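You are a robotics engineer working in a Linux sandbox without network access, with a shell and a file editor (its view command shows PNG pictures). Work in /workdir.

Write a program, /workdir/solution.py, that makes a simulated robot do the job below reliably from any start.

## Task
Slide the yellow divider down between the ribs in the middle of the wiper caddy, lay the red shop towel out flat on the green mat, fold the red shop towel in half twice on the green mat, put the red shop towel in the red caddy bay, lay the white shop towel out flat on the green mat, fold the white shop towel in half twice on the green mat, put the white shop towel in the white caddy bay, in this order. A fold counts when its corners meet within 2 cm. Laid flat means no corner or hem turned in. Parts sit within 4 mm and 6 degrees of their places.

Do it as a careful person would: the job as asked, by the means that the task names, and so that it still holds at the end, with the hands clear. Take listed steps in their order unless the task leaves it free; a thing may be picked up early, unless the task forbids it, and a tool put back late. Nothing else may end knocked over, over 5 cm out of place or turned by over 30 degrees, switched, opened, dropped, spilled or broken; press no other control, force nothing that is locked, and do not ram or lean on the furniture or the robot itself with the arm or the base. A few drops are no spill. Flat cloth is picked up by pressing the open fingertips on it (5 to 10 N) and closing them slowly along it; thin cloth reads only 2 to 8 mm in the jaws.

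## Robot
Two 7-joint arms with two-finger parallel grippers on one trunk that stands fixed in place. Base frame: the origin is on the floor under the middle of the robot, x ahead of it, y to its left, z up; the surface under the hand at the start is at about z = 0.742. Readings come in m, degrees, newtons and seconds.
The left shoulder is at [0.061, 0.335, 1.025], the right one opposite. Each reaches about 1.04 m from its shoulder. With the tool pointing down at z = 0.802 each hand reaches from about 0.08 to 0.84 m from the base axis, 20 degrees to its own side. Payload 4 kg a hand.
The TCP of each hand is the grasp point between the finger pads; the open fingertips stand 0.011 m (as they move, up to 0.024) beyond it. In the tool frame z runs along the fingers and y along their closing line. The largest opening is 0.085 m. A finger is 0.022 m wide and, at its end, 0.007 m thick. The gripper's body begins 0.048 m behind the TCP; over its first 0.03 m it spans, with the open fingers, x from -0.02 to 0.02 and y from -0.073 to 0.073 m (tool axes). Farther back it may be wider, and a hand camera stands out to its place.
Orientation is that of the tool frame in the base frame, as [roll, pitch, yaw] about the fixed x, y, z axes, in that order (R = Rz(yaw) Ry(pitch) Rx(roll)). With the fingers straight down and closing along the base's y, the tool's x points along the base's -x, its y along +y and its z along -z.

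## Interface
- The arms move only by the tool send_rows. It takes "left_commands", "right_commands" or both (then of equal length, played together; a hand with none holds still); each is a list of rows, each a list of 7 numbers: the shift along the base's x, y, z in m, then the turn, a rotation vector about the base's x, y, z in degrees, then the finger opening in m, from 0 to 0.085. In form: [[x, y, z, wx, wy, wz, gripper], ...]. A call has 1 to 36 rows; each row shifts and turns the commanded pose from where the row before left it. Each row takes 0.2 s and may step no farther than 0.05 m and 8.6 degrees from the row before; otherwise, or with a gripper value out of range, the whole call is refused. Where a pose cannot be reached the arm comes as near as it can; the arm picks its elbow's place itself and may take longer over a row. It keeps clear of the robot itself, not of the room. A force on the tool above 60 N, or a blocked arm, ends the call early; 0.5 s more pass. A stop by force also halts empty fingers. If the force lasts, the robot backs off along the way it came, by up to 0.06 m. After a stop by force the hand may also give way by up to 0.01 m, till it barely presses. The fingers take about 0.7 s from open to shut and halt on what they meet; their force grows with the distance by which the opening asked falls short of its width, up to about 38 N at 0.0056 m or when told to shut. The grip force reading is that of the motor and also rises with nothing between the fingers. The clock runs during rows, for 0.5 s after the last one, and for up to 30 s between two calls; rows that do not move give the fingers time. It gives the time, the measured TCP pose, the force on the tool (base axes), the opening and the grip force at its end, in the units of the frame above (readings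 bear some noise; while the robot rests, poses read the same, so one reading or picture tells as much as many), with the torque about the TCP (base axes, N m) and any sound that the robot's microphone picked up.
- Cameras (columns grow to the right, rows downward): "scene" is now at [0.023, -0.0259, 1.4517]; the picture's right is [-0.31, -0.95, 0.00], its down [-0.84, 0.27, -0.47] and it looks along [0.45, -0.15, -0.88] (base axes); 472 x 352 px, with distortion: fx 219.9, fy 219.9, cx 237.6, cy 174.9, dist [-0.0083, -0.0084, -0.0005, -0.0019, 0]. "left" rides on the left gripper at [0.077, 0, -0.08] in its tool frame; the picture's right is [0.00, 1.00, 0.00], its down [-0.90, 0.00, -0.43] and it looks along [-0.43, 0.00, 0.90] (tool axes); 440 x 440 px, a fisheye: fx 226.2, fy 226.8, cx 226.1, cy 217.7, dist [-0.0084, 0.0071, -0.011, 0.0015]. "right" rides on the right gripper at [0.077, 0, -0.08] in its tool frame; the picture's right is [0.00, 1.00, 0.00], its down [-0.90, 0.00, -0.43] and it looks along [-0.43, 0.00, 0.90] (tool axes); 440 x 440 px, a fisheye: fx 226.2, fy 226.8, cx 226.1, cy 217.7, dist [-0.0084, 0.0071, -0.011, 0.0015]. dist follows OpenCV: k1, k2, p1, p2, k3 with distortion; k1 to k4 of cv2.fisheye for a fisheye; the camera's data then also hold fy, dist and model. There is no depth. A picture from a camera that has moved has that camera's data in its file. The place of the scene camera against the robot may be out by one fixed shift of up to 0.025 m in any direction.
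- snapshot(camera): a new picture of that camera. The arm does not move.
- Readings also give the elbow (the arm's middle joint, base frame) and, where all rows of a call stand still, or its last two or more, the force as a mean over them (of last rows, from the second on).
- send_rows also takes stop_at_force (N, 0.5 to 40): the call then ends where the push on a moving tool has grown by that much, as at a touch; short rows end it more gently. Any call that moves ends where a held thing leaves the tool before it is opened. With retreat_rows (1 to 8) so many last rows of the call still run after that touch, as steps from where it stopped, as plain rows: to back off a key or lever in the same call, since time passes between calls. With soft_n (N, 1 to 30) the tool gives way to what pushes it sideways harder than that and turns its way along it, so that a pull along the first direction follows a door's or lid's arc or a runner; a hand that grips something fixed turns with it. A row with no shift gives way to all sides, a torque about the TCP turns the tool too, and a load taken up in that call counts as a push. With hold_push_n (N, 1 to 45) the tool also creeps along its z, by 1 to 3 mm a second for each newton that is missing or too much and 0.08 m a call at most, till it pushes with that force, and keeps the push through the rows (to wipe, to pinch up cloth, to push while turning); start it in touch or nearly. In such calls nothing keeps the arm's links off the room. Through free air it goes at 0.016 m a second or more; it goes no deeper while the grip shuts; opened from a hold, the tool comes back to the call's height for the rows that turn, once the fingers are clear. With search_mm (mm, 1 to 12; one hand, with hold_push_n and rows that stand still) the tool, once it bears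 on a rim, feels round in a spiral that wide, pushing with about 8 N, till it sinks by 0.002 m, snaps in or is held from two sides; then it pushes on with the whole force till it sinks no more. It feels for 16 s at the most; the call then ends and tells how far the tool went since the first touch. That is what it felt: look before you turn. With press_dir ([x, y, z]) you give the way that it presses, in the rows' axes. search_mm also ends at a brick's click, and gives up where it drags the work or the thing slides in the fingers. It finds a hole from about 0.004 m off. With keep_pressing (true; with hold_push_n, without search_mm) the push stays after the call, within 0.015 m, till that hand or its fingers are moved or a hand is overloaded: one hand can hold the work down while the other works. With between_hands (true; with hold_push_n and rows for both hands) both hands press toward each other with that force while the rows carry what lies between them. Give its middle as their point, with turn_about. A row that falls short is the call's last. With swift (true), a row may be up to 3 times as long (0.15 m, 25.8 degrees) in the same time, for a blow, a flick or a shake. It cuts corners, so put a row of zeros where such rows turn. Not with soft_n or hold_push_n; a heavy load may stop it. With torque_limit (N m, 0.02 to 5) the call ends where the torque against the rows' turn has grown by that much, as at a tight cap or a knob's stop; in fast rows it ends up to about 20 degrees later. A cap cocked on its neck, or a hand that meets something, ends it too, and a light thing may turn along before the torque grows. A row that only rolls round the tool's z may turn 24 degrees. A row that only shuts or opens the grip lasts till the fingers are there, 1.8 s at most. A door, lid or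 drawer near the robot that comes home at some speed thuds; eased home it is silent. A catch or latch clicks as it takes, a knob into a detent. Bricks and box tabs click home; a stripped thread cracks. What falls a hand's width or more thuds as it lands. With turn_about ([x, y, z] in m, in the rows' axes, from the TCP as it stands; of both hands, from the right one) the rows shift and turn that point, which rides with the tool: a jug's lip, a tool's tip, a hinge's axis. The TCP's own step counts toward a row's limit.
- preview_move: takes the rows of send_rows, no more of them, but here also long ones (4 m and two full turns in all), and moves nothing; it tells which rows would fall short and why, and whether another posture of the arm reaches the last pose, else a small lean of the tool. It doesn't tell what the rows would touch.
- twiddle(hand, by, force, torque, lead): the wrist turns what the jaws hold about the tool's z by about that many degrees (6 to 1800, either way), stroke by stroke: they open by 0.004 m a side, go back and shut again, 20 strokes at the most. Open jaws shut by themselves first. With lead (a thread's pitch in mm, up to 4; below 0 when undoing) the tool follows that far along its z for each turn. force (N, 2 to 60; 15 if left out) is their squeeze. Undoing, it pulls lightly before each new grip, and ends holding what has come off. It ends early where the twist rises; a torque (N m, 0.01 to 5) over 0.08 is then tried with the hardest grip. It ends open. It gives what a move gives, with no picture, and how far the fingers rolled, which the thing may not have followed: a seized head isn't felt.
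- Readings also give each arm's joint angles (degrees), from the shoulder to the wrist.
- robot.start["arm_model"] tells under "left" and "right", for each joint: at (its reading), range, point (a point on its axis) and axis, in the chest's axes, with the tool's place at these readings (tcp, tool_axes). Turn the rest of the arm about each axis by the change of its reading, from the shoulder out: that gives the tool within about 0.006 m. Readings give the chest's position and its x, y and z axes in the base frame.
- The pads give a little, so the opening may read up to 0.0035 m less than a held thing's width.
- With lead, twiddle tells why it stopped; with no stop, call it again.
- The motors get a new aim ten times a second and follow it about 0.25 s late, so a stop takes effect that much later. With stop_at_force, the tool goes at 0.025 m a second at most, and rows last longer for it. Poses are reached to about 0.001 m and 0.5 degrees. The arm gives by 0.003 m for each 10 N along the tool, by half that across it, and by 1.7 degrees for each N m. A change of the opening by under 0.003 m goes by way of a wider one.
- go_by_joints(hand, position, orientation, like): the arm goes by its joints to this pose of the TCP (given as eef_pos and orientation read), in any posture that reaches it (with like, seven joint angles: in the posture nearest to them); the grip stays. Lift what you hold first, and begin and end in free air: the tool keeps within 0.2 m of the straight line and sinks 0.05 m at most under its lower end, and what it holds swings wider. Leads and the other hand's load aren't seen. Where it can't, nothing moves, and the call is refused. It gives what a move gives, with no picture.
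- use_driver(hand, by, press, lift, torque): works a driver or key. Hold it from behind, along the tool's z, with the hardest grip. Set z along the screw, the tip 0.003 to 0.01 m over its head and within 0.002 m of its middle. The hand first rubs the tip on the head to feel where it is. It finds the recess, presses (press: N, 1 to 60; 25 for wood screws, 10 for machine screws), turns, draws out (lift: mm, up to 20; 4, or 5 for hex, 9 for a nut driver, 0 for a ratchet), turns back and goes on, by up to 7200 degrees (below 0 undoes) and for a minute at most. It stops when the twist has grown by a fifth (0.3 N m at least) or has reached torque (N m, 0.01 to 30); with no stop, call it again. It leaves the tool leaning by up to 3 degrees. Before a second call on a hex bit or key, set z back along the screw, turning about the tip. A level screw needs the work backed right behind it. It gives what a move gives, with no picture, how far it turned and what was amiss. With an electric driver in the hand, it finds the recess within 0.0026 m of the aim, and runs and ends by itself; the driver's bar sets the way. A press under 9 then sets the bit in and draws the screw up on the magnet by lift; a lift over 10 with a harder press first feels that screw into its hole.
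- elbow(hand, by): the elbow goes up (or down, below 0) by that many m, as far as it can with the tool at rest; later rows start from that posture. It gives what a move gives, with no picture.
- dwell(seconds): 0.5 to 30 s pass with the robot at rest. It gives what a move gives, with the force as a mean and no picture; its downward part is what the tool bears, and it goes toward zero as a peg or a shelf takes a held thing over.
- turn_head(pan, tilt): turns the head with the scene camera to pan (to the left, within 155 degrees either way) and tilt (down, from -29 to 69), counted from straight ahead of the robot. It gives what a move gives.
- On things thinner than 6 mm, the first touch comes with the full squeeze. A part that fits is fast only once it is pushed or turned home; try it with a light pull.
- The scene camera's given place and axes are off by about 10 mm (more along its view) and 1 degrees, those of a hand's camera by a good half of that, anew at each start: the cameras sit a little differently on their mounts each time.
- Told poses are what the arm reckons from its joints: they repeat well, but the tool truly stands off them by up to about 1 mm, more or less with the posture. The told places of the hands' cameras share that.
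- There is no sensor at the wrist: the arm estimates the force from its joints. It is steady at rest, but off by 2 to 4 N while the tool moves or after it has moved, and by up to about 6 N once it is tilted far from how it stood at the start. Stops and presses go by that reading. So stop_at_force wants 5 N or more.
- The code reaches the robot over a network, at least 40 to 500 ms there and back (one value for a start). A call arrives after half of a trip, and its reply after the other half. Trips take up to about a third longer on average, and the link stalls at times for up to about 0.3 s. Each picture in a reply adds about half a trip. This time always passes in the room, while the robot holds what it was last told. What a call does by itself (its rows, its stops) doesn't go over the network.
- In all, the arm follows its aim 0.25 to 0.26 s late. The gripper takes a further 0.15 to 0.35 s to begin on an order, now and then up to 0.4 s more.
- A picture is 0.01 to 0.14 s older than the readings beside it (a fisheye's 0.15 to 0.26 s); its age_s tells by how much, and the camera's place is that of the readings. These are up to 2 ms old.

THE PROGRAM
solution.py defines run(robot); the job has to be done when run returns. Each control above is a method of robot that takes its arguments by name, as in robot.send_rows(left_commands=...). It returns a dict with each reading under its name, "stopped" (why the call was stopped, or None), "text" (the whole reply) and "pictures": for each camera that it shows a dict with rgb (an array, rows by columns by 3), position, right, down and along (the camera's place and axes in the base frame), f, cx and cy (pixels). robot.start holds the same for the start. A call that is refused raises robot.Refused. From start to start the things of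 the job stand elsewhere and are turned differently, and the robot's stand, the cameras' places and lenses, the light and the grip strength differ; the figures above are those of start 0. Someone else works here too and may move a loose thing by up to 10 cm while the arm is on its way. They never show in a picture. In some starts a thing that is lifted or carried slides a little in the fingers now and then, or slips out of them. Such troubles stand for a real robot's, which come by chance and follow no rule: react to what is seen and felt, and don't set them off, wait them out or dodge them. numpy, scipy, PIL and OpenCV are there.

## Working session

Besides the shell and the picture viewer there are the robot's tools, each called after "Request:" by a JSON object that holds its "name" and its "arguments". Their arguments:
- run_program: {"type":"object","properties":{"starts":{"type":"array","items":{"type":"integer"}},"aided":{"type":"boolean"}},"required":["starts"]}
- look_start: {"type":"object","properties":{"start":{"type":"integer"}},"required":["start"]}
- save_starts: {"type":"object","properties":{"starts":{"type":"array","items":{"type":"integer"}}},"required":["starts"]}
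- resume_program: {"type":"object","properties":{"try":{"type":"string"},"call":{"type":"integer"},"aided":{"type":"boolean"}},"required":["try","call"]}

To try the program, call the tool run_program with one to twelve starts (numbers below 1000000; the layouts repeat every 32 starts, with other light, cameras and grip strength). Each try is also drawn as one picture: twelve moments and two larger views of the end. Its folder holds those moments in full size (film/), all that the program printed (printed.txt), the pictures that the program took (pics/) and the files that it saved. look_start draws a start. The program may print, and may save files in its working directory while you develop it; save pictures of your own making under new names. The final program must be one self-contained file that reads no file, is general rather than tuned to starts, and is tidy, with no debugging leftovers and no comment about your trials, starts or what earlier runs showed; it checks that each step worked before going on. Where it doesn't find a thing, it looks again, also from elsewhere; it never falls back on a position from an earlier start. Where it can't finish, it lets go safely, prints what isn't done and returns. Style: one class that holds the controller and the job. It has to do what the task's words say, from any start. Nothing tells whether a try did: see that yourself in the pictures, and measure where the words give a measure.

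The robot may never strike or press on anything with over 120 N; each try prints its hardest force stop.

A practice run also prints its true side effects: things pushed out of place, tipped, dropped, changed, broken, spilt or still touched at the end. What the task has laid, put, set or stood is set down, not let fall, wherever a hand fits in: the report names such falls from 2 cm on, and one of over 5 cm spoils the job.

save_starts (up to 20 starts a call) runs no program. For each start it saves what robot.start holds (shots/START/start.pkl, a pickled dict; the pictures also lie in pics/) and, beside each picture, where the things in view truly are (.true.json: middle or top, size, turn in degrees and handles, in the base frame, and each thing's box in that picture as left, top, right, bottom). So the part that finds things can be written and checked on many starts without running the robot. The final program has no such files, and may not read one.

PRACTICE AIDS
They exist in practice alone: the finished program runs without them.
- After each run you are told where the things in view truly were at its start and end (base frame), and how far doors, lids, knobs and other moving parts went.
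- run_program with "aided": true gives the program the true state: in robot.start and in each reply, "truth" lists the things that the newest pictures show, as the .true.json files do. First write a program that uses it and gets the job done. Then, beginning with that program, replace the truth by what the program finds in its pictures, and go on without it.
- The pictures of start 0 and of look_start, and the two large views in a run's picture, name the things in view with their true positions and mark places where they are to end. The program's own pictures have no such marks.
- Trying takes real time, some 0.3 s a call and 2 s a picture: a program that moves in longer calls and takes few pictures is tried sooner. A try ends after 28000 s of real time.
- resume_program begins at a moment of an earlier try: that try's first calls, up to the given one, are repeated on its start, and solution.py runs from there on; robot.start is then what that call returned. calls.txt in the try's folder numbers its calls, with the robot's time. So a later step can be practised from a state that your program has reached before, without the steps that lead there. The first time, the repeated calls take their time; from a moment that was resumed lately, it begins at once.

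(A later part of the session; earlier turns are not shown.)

View /workdir/pics/m.png

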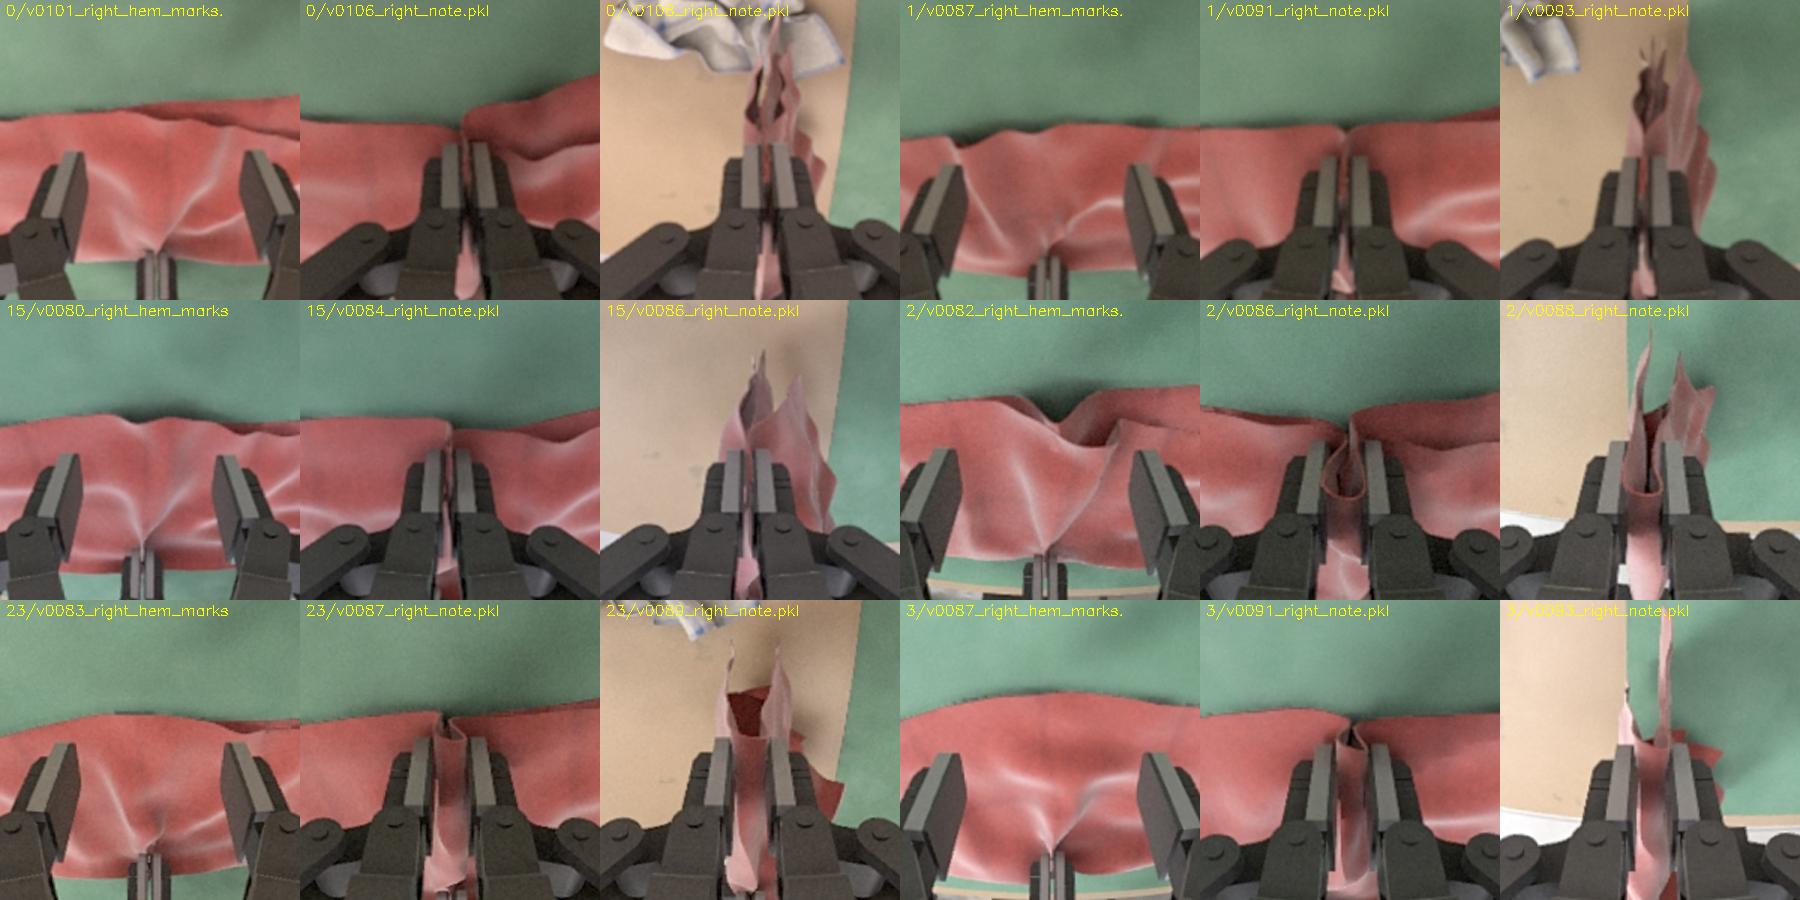

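```bash
cd /workdir && wc -l src/*.py && cat src/70_fold.py src/80_job.py src/90_run.py
```

```text
   89 src/00_head.py
  184 src/10_motion.py
  153 src/20_camera.py
   90 src/30_mat.py
  116 src/40_divider.py
  245 src/41_divider.py
   86 src/50_towel.py
  311 src/60_spread.py
  127 src/70_fold.py
   56 src/80_job.py
    4 src/90_run.py
 1461 total

    # ------------------------------------------------------------------ folding

    def is_folded(self, outline, times):
        """Whether the outline is that of the towel folded neatly so many times on the mat."""
        if times == 0:
            return self.unevenness(outline) < 1.3
        size = np.sort(self.box_of(outline)[1])
        share = self.area_of(outline) * 2 ** times / TOWEL_SIDE ** 2
        excess = size - TOWEL_SIDE * np.array([0.5, 1 / times])
        return excess.min() > -0.02 and excess.max() < 0.03 and 0.85 < share < 1.15 and self.overhang(outline) < 0.0

    def line_grasps(self, outline, ends, lying, hold):
        """The pinches at both ends of a fold's line, which has the bearing `lying`."""
        grasps = {}
        for hand, end, inset, lean, turn in zip(HANDS, ends, hold["insets"], hold["leans"], hold["turns"]):
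            at = end + SIDE[hand] * (self.depth_in(outline, end) - inset) * self.unit(lying)
            grasps[hand] = self.touching(hand, at, [lying + turn], hold["gap"], -lean)
        return grasps

    def halve(self, lying, crease, along, hold):
        """Lifts the towel by the line between both hands, which has the bearing `lying`, till its halves
        hang together; trails them over the mat so that the line lands at `crease`, bearing `along`."""
        start = np.mean([self.tip_of(self.aim[hand])[:2] for hand in HANDS], axis=0)
        half = np.linalg.norm(self.tip_of(self.aim["left"]) - self.tip_of(self.aim["right"])) / 2 + TAUT
        drop = (TOWEL_SIDE - hold["gap"]) / 2

        def poses(middle, line, height, tilt=0.0, gap=0.0):
            return {hand: self.reach(hand, [*(middle + SIDE[hand] * half * self.unit(line)), TOUCH_Z + height + 0.0002 * lean],
                                     line + turn, gap, tilt * self.unit(line + 90) + SIDE[hand] * lean * self.unit(line))
                    for hand, lean, turn in zip(HANDS, hold["leans"], hold["turns"])}

        def trailing(behind, *rest):
            return poses(crease - behind * self.unit(along + 90), along, *rest)

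        self.carry({**poses(start, lying, 0.04), "step": 0.012}, {**poses(start, lying, drop + 0.015), "step": 0.02},
                   {**trailing(FOLD_DRAG + drop + 0.08, drop + 0.028), "step": 0.025}, {"rows": 3})
        self.carry({**trailing(FOLD_DRAG + drop + 0.01, drop - 0.008), "step": 0.015},
                   {**trailing(FOLD_DRAG + drop / 2, drop / 2 + 0.003, FOLD_TILT / 2), "step": 0.015},
                   {**trailing(FOLD_DRAG + 0.015, 0.025, FOLD_TILT), "step": 0.015},
                   {**trailing(0.015, 0.012, FOLD_TILT), "step": 0.012}, {**trailing(0.0, 0.006, FOLD_TILT), "step": 0.01})
        self.let_go({**trailing(0.0, 0.009, FOLD_TILT, 0.021), "rows": 3, "ramp": True},
                    {**trailing(-0.028, 0.042, FOLD_TILT, 0.021), "step": 0.01})
        self.move(self.raised(HANDS, 0.07))
        self.fly(left=self.parking("left"))
        return crease - (drop - TOWEL_SIDE / 4) * self.unit(along + 90)

    def fold_once(self, colour, outline):
        """Halves the flat towel into a strip that runs from left to right, hems away from the robot."""
        far_left, near_left, near_right, far_right = self.corners_of(outline)
        crease = self.on_mat(np.clip(0.485 - self.mat[0], -0.12, 0.02), np.clip(-0.04 - self.mat[1], -0.02, 0.02))
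        share = 0.5 + FIRST_SHIFT / TOWEL_SIDE
        ends = near_left + share * (far_left - near_left), near_right + share * (far_right - near_right)
        lying = self.bearing(ends[0] - ends[1])
        self.pinch(colour, outline, self.line_grasps(outline, ends, lying, FIRST_FOLD))
        return self.locate_towel(colour, self.halve(lying, crease, self.mat[2] + 90, FIRST_FOLD), 0.3)

    def hem_marks(self, colour, hem, lying):
        """Seen from the right hand: how far the strip reaches to either side of `hem`, the place of
        its hems' middle, and how far the hems have gone back from there along `lying`."""
        view = self.shoot("right")

        def covered(sideways, deep):
            points = hem + sideways[:, None, None] * self.unit(lying + 90) + deep[:, None] * self.unit(lying)
            rgb, _ = self.sample(view, np.dstack([points, np.full(points.shape[:2], MAT_Z + 0.002)]))
            return self.mask_of(rgb, colour).mean()

        ends = [0.1 + 0.07 * covered(side * np.linspace(0.1, 0.17, 140), np.linspace(0.03, 0.045, 6)) for side in (1, -1)]
        return np.array([*ends, 0.035 - 0.045 * covered(np.array([-0.04, -0.035, 0.035, 0.04]), np.linspace(-0.01, 0.035, 90))])

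    def fold_again(self, colour, outline):
        """Halves the strip into a square whose new crease faces the caddy. A flat lower layer would
        slip under the pinch at the hems, so a pull at the old crease first makes both layers buckle there."""
        crease = self.on_mat(np.clip(0.537 - self.mat[0], -0.08, 0.08), np.clip(-0.11 - self.mat[1], -0.13, 0.045))
        middle, _, lying = self.box_of(outline, 180.0)
        inward = self.unit(lying)
        hem = middle - self.depth_in(outline, middle) * inward
        hem -= self.depth_in(outline, hem) * inward
        grasps = self.line_grasps(outline, (hem + 0.14 * inward, hem), lying, SECOND_FOLD)
        self.set_on(colour, outline, {"left": grasps["left"]}, {"right": self.altered(grasps["right"], by=[0.0, 0.0, 0.05], gap=HEM_GAP)})
        self.squeeze(["left"], 10.0)
        before = self.hem_marks(colour, hem, lying)
        for step in ([*(0.009 * inward), 0.006], 0.005 * inward, 0.005 * inward, 0.005 * inward):
            self.carry({"left": self.altered(self.aim["left"], by=step), "step": 0.005}, {"rows": 1})
            marks = self.hem_marks(colour, hem, lying)
            drawn = before[:2] - marks[:2]
            if drawn.sum() > DRAWN_IN:
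                break
        hem += (marks[2] + HEM_INSET) * inward + (drawn[1] - drawn[0]) / 2 * self.unit(lying + 90)
        grasp = self.touching("right", hem, [lying - 360], HEM_GAP, -SECOND_FOLD["leans"][1])
        self.move({"right": self.altered(grasp, by=[0.0, 0.0, 0.03])}, {"right": self.altered(grasp, by=[0.0, 0.0, 0.012])},
                  {"right": grasp, "step": 0.006})
        self.squeeze(["right"], HEM_PUSH)
        return self.locate_towel(colour, self.halve(lying, crease, self.mat[2] + 180, SECOND_FOLD), 0.22)

    # ------------------------------------------------------------------ stowing

    def bay(self, colour):
        return self.caddy[:2] + BAY_OFFSET * (1 if colour == "red" else -1) * self.unit(self.caddy[2])

    def stow(self, colour, outline):
        """Lifts the folded towel by its last crease and trails it over the rim into its bay."""
        middle, size, way = self.box_of(outline, self.mat[2] - 90)
        out = self.unit(way)
        edge = middle + size[0] / 2 * out + STOW_ASIDE * self.unit(way + 90)
        edge += self.depth_in(outline, edge) * out
        grasp = self.touching("right", edge - (STOW_GAP / 2 - STOW_BEYOND) * out, [way - 90], STOW_GAP, tilt=STOW_TILT * out)
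        self.pinch(colour, outline, {"right": grasp}, STOW_PUSH, -STOW_DRIFT * (STOW_GAP / 2 - 0.003) * out)
        start = self.tip_of(self.aim["right"])[:2]
        ahead, aside = (start - middle) @ out, (start - middle) @ self.unit(way + 90)

        def pose(at, heading, height, gap=0.0):
            return {"right": self.reach("right", [*at, TOUCH_Z + height], heading - 90, gap)}

        def at_bay(behind, *rest):
            heading = self.nearest_turn(self.caddy[2], -90.0, 90)
            return pose(self.bay(colour) + (ahead - behind) * self.unit(heading) + aside * self.unit(heading + 90), heading, *rest)

        self.carry({**pose(start - 0.005 * out, way, 0.04), "step": 0.012},
                   {**pose(start - 0.04 * out, way, 0.11), "step": 0.02},
                   {**pose(start - 0.06 * out, way, 0.16), "step": 0.02})
        self.carry({**at_bay(0.19, 0.16), "step": 0.02}, {"rows": 2})
        self.carry({**at_bay(0.14, 0.13), "step": 0.012}, {**at_bay(0.07, 0.08), "step": 0.012},
                   {**at_bay(0.0, 0.04), "step": 0.012}, {**at_bay(-0.02, 0.012), "step": 0.008},
                   {**at_bay(-0.014, 0.006), "step": 0.008})
        self.let_go({**at_bay(-0.016, 0.006, 0.022), "rows": 5, "ramp": True}, {**at_bay(-0.016, 0.06, 0.022), "step": 0.01})
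        self.look("right", self.looking_at("right", self.bay(colour), 0.22))

    # ------------------------------------------------------------------ the job

    def get_bearings(self):
        self.find_mat()
        for hand in HANDS:
            self.unwind(hand)
        for hand in HANDS:
            self.calibrate(hand)

    def put_away(self, colour):
        """Spreads, folds and stows a towel. A failed step is repeated if it left the towel as it
        was; otherwise the towel is spread again."""
        steps = (self.spread, self.fold_once, self.fold_again, self.stow)
        outline, done = self.locate_towel(colour), 0
        for _ in range(20):
            try:
                if done == 3:
                    self.locate_caddy()
                result = steps[done](colour, outline)
                if done == 3:
                    return
                outline, done = result, done + 1
            except RuntimeError as trouble:
                print(f"Taking up the {colour} towel again: {trouble}")
                self.give_up_cloth()
                outline = self.locate_towel(colour, outline.mean(axis=0))
            if done and not self.is_folded(outline, done - 1):
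                done = 0
        raise RuntimeError(f"the {colour} towel did not come out neatly folded")

    def withdraw(self):
        """Lets go of what the hands hold and takes them clear of the work."""
        if self.mat is not None:
            self.give_up_cloth()
        try:
            self.fly(**{hand: self.parking(hand) for hand in HANDS})
        except RuntimeError as trouble:
            print(f"The hands could not be parked: {trouble}")

    def work(self):
        parts = [("finding the mat", self.get_bearings), ("fitting the divider", self.insert_divider),
                 ("spreading, folding and stowing the red towel", lambda: self.put_away("red")),
                 ("spreading, folding and stowing the white towel", lambda: self.put_away("white"))]
        failures = 0
        while parts and failures < 6:
            name, part = parts[0]
            try:
                part()
                parts, failures = parts[1:], 0
            except (RuntimeError, self.robot.Refused) as trouble:
                print(f"Trouble with {name}: {trouble}")
                failures += 1
                self.withdraw()
        self.withdraw()
        print("Not done: " + "; ".join(name for name, _ in parts) if parts else "The job is done.")


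def run(robot):
    TowelJob(robot).work()
```

```bash
cd /workdir && cat src/00_head.py src/10_motion.py
```

```text
"""Fits the divider into the wiper caddy, then spreads, folds and stows both shop towels."""
import itertools

import cv2
import numpy as np
from scipy.ndimage import gaussian_filter1d
from scipy.optimize import least_squares
from scipy.spatial.transform import Rotation

HANDS = ("left", "right")
SIDE = {"left": 1.0, "right": -1.0}
OTHER = {"left": "right", "right": "left"}

# The robot (m). A pose is [x, y, z, yaw, lean x, lean y, opening]: the yaw turns the hand that
# points straight down, and the lean (degrees) tips its wrist toward +x or +y.
SHOULDER = np.array([0.06, 0.33, 1.025])
WRIST_TO_TCP = 0.31
WRIST_RANGE = (0.275, 0.718)
POINTING_DOWN = Rotation.from_euler("xyz", [180, 0, 180], degrees=True)
PARKED_JOINTS = [-30.0, 21.0, 0.0, 87.0, 0.0, 72.0, 120.0]
DOWN = [0.0, 0.0, -1.0]
OPEN = 0.085
FINGERTIP = 0.024
FINGER_WIDTH = 0.022

# The things (m).
MAT_Z = 0.742
TABLE_Z = MAT_Z - 0.002
TRAVEL_Z = MAT_Z + 0.13
MAT_SIZE = np.array([0.365, 0.4])
TOWEL_SIDE = 0.298
TOUCH_Z = MAT_Z + FINGERTIP + 0.003
PINCH_GAP = 0.045
TAIL = 0.014
LANDING = (30.0, 0.004)
TAUT = 0.004
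# How each fold's line is held: the jaws' opening, and for the left and the right hand the distance
# from the towel's edge and the lean away from the other hand; the hands' turn against the line.
FIRST_FOLD = {"gap": 0.045, "insets": (0.014, 0.014), "leans": (0.0, 0.0), "turns": (0.0, -180.0)}
SECOND_FOLD = {"gap": 0.043, "insets": (0.016, 0.01), "leans": (18.0, 6.0), "turns": (-180.0, -360.0)}
FIRST_SHIFT = 0.004
DRAWN_IN = 0.012
HEM_GAP = 0.06
HEM_INSET = 0.014
HEM_PUSH = 8.0
STOW_TILT = 1.5
STOW_PUSH = 14.0
FOLD_DRAG = 0.03
FOLD_TILT = 30.0
STOW_GAP = 0.04
STOW_BEYOND = 0.007
STOW_ASIDE = 0.012
STOW_DRIFT = 1.1
SQUEEZE_STEP = 0.005
DIVIDER_SIZE = np.array([0.194, 0.006, 0.06])
DIVIDER_CORNERS = np.array(list(itertools.product((-0.5, 0.5), repeat=3))) * DIVIDER_SIZE
# How freely a fit shifts (m) and turns (degrees) the divider on its length, thickness and height.
STANDING = np.array([0.03, 0.03, 0.0003, 0.2, 0.2, 10.0])
LOOSE = np.array([0.03, 0.03, 0.03, 30.0, 15.0, 15.0])
HELD = np.array([0.02, 0.003, 0.0001, 0.1, 0.05, 1.0])
SEATED = np.array([0.003, 0.0005, 0.02, 0.1, 3.0, 0.1])
CADDY_FLOOR_Z = TABLE_Z + 0.004
CADDY_RIM_Z = TABLE_Z + 0.045
SEATED_Z = CADDY_FLOOR_Z + DIVIDER_SIZE[2] / 2
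CADDY_SIZE = np.array([0.4, 0.204])
BAY_OFFSET = 0.1
LABEL_SIZE = np.array([0.165, 0.17])

# Colours as log(R/G) and log(B/G), counted from the table top's.
TABLE_TINT = np.array([0.2, -0.28])
TINTS = (("table", (0.0, 0.0)), ("green", (-0.57, 0.04)), ("red", (0.5, 0.22)),
         ("white", (-0.18, 0.26)), ("yellow", (0.03, -0.8)), ("yellow", (-0.17, -0.27)))


class TowelJob:
    """Moves the two arms, reads their cameras and does the job step by step.

    A step that goes wrong raises RuntimeError; the caller makes the hands safe and tries again.
    """

    def __init__(self, robot):
        self.robot = robot
        self.now = robot.start
        self.aim = {hand: self.measured(hand, 0.0, OPEN) for hand in HANDS}
        self.mount_error = {hand: np.zeros(6) for hand in HANDS}
        self.survey = []
        self.mat = None
        self.caddy = None

    # ------------------------------------------------------------------ poses

    @staticmethod
    def rotation(pose):
        lean = Rotation.from_rotvec([-pose[5], pose[4], 0.0], degrees=True)
        return lean * Rotation.from_euler("z", pose[3], degrees=True) * POINTING_DOWN

    @staticmethod
    def unit(degrees):
        return np.array([np.cos(np.radians(degrees)), np.sin(np.radians(degrees))])

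    @staticmethod
    def bearing(vector):
        return float(np.degrees(np.arctan2(vector[1], vector[0])))

    @staticmethod
    def nearest_turn(angle, to, period=360.0):
        return angle + period * np.round((to - angle) / period)

    @staticmethod
    def altered(pose, by=(0.0, 0.0, 0.0), z=None, gap=None):
        pose = np.array(pose, float)
        pose[:len(by)] += by
        if z is not None:
            pose[2] = z
        if gap is not None:
            pose[6] = gap
        return pose

    def pose_of(self, at, rotation, near_yaw, gap):
        up = -rotation.apply([0.0, 0.0, 1.0])
        lean = np.degrees(np.arccos(np.clip(up[2], -1, 1))) * up[:2] / (np.hypot(*up[:2]) + 1e-12)
        pose = np.r_[at, 0.0, lean, gap]
        yaw = (self.rotation(pose).inv() * rotation).as_rotvec(degrees=True)[2]
        pose[3] = self.nearest_turn(-yaw, near_yaw)
        return pose

    def measured(self, hand, near_yaw=None, gap=None):
        rotation = Rotation.from_euler("xyz", self.now[hand + "_orientation"], degrees=True)
        if near_yaw is None:
            near_yaw, gap = self.aim[hand][3], self.aim[hand][6]
        return self.pose_of(self.now[hand + "_eef_pos"], rotation, near_yaw, gap)

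    @staticmethod
    def tipping(axis):
        """The least rotation that takes the vertical onto the line of this axis."""
        hinge = np.cross([0.0, 0.0, np.sign(axis[2])], axis)
        return Rotation.from_rotvec(hinge / np.sinc(np.arccos(min(abs(axis[2]), 1.0)) / np.pi))

    def turned(self, pose, turn, about):
        return self.pose_of(about + turn.apply(pose[:3] - about), turn * self.rotation(pose), pose[3], pose[6])

    def backed_off(self, pose, distance):
        return self.altered(pose, by=self.rotation(pose).apply([0.0, 0.0, -distance]))

    def shortfall(self, hand, pose):
        """The shift that brings the wrist of this pose into the range that the arm serves."""
        arm = pose[:3] - self.rotation(pose).apply([0.0, 0.0, WRIST_TO_TCP]) - SHOULDER * [1.0, SIDE[hand], 1.0]
        length = np.linalg.norm(arm)
        return arm * (np.clip(length, *WRIST_RANGE) / length - 1.0)

    def overreach(self, hand, pose):
        return np.linalg.norm(self.shortfall(hand, pose))

    def within_reach(self, hand, pose):
        shift = self.shortfall(hand, pose)
        return self.altered(pose, by=shift * max(1.0 - 0.006 / (np.linalg.norm(shift) + 1e-9), 0.0))

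    def reach(self, hand, at, yaw, gap, lean=(0.0, 0.0), pivot=FINGERTIP):
        """An upright hand at `at`, leaned as far as it takes about a point `pivot` below its TCP."""
        inward = SHOULDER[:2] * [1.0, SIDE[hand]] - np.asarray(at[:2])
        inward /= np.linalg.norm(inward)
        poses = []
        for more in sorted(range(-20, 46), key=abs):
            pose = np.r_[at, yaw, lean + more * inward, gap]
            pose[:3] -= self.rotation(pose).apply([0.0, 0.0, pivot]) + [0.0, 0.0, pivot]
            if not self.overreach(hand, pose):
                return pose
            poses.append(pose)
        return min(poses, key=lambda pose: self.overreach(hand, pose))

    def gap(self, hand):
        return self.now[hand + "_finger_gap"]

    def force(self, hand):
        return np.array(self.now[hand + "_wrist_force"])

    # ------------------------------------------------------------------ moving

    def plan(self, legs):
        """Cuts legs into rows of poses. A leg holds a pose for each hand that moves, and may hold
        `step` (m a row), `rows` (the least number) and `ramp` (the opening changes gradually)."""
        hands = [hand for hand in HANDS if any(hand in leg for leg in legs)]
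        tracks = {hand: [self.aim[hand]] for hand in hands}
        for leg in legs:
            ends = {hand: (tracks[hand][-1], leg.get(hand, tracks[hand][-1])) for hand in hands}
            count = leg.get("rows", 1)
            for start, end in ends.values():
                turn = abs(end[3] - start[3]) + np.linalg.norm(end[4:6] - start[4:6])
                count = max(count, np.linalg.norm(end[:3] - start[:3]) / leg.get("step", 0.042),
                            turn / 8.2)
            count = int(np.ceil(count))
            for hand, (start, end) in ends.items():
                for pose in np.linspace(start, end, count + 1)[1:]:
                    pose = self.within_reach(hand, pose) if hand in leg else pose
                    tracks[hand].append(pose if leg.get("ramp") else self.altered(pose, gap=end[6]))
        return tracks

    def rows_of(self, track):
        return [[*map(float, end[:3] - start[:3]),
                 *map(float, (self.rotation(end) * self.rotation(start).inv()).as_rotvec(degrees=True)),
                 float(np.clip(end[6], 0.0, OPEN))] for start, end in zip(track, track[1:])]

    def attempt(self, *legs, **options):
        """Plays the legs, and tells whether they were played to their end."""
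        tracks = self.plan(legs)
        for first in range(0, len(next(iter(tracks.values()))) - 1, 36):
            parts = {hand: track[first:first + 37] for hand, track in tracks.items()}
            rows = {hand + "_commands": self.rows_of(part) for hand, part in parts.items()}
            self.now = self.robot.send_rows(**rows, **options)
            cut = bool(self.now["stopped"]) or "out of reach" in self.now["text"]
            for hand, part in parts.items():
                self.follow(hand, part, cut, "hold_push_n" in options)
            if cut:
                return False
        return True

    def follow(self, hand, track, cut, pushed):
        """Keeps the aim in step with the robot's own commanded pose."""
        if cut:
            here = np.array(self.now[hand + "_eef_pos"])
            rotation = Rotation.from_euler("xyz", self.now[hand + "_orientation"], degrees=True)
            reached = min(track, key=lambda pose: np.linalg.norm(pose[:3] - here)
                          + 0.1 * (self.rotation(pose) * rotation.inv()).magnitude())
            self.aim[hand] = self.measured(hand, reached[3], reached[6])
            return
        self.aim[hand] = track[-1].copy()
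        actual = self.measured(hand)
        if pushed:
            self.aim[hand][2] = actual[2] - 0.0008 * self.force(hand)[2]
        elif np.linalg.norm(self.force(hand)) < 3.5:
            if np.linalg.norm(actual[:3] - self.aim[hand][:3]) > 0.002:
                self.aim[hand][:3] = actual[:3]
            if np.linalg.norm(actual[3:6] - self.aim[hand][3:6]) > 0.8:
                self.aim[hand][3:6] = actual[3:6]

    def move(self, *legs, **options):
        if not self.attempt(*legs, **options):
            raise RuntimeError(self.now["stopped"] or "a pose was out of reach")

    def parking(self, hand):
        """A pose out of the other arm's way."""
        return self.reach(hand, [0.45, 0.55 * SIDE[hand], MAT_Z + 0.27], 90.0 * SIDE[hand], OPEN)

    def unwind(self, hand):
        """Parks the hand by way of its joints, which brings the arm into its roomiest posture."""
        pose = self.parking(hand)
        orientation = self.rotation(pose).as_euler("xyz", degrees=True)
        try:
            self.now = self.robot.go_by_joints(hand=hand, position=pose[:3].tolist(),
                                               orientation=orientation.tolist(), like=PARKED_JOINTS)
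        except self.robot.Refused:
            return
        self.aim[hand] = self.measured(hand, pose[3], self.aim[hand][6])

    def fly(self, settle=0, **goals):
        """Takes empty hands to their goals, rising clear of the things on the table first."""
        for last in (False, True):
            low = [hand for hand in goals if self.aim[hand][2] < TRAVEL_Z - 0.01]
            legs = [{hand: self.altered(self.aim[hand], z=TRAVEL_Z) for hand in low}] if low else []
            legs.append({hand: self.altered(goal, z=max(goal[2], TRAVEL_Z)) for hand, goal in goals.items()})
            if any(goal[2] < TRAVEL_Z for goal in goals.values()):
                legs.append({**goals, "step": 0.03})
            if settle:
                legs.append({**goals, "rows": settle})
            if self.attempt(*legs):
                return
            if last or self.now["stopped"]:
                raise RuntimeError(self.now["stopped"] or "a pose was out of reach")
            self.attempt({hand: self.altered(self.aim[hand], z=max(self.aim[hand][2], TRAVEL_Z + 0.08))
                          for hand in goals})
            for hand in goals:
                self.unwind(hand)
```

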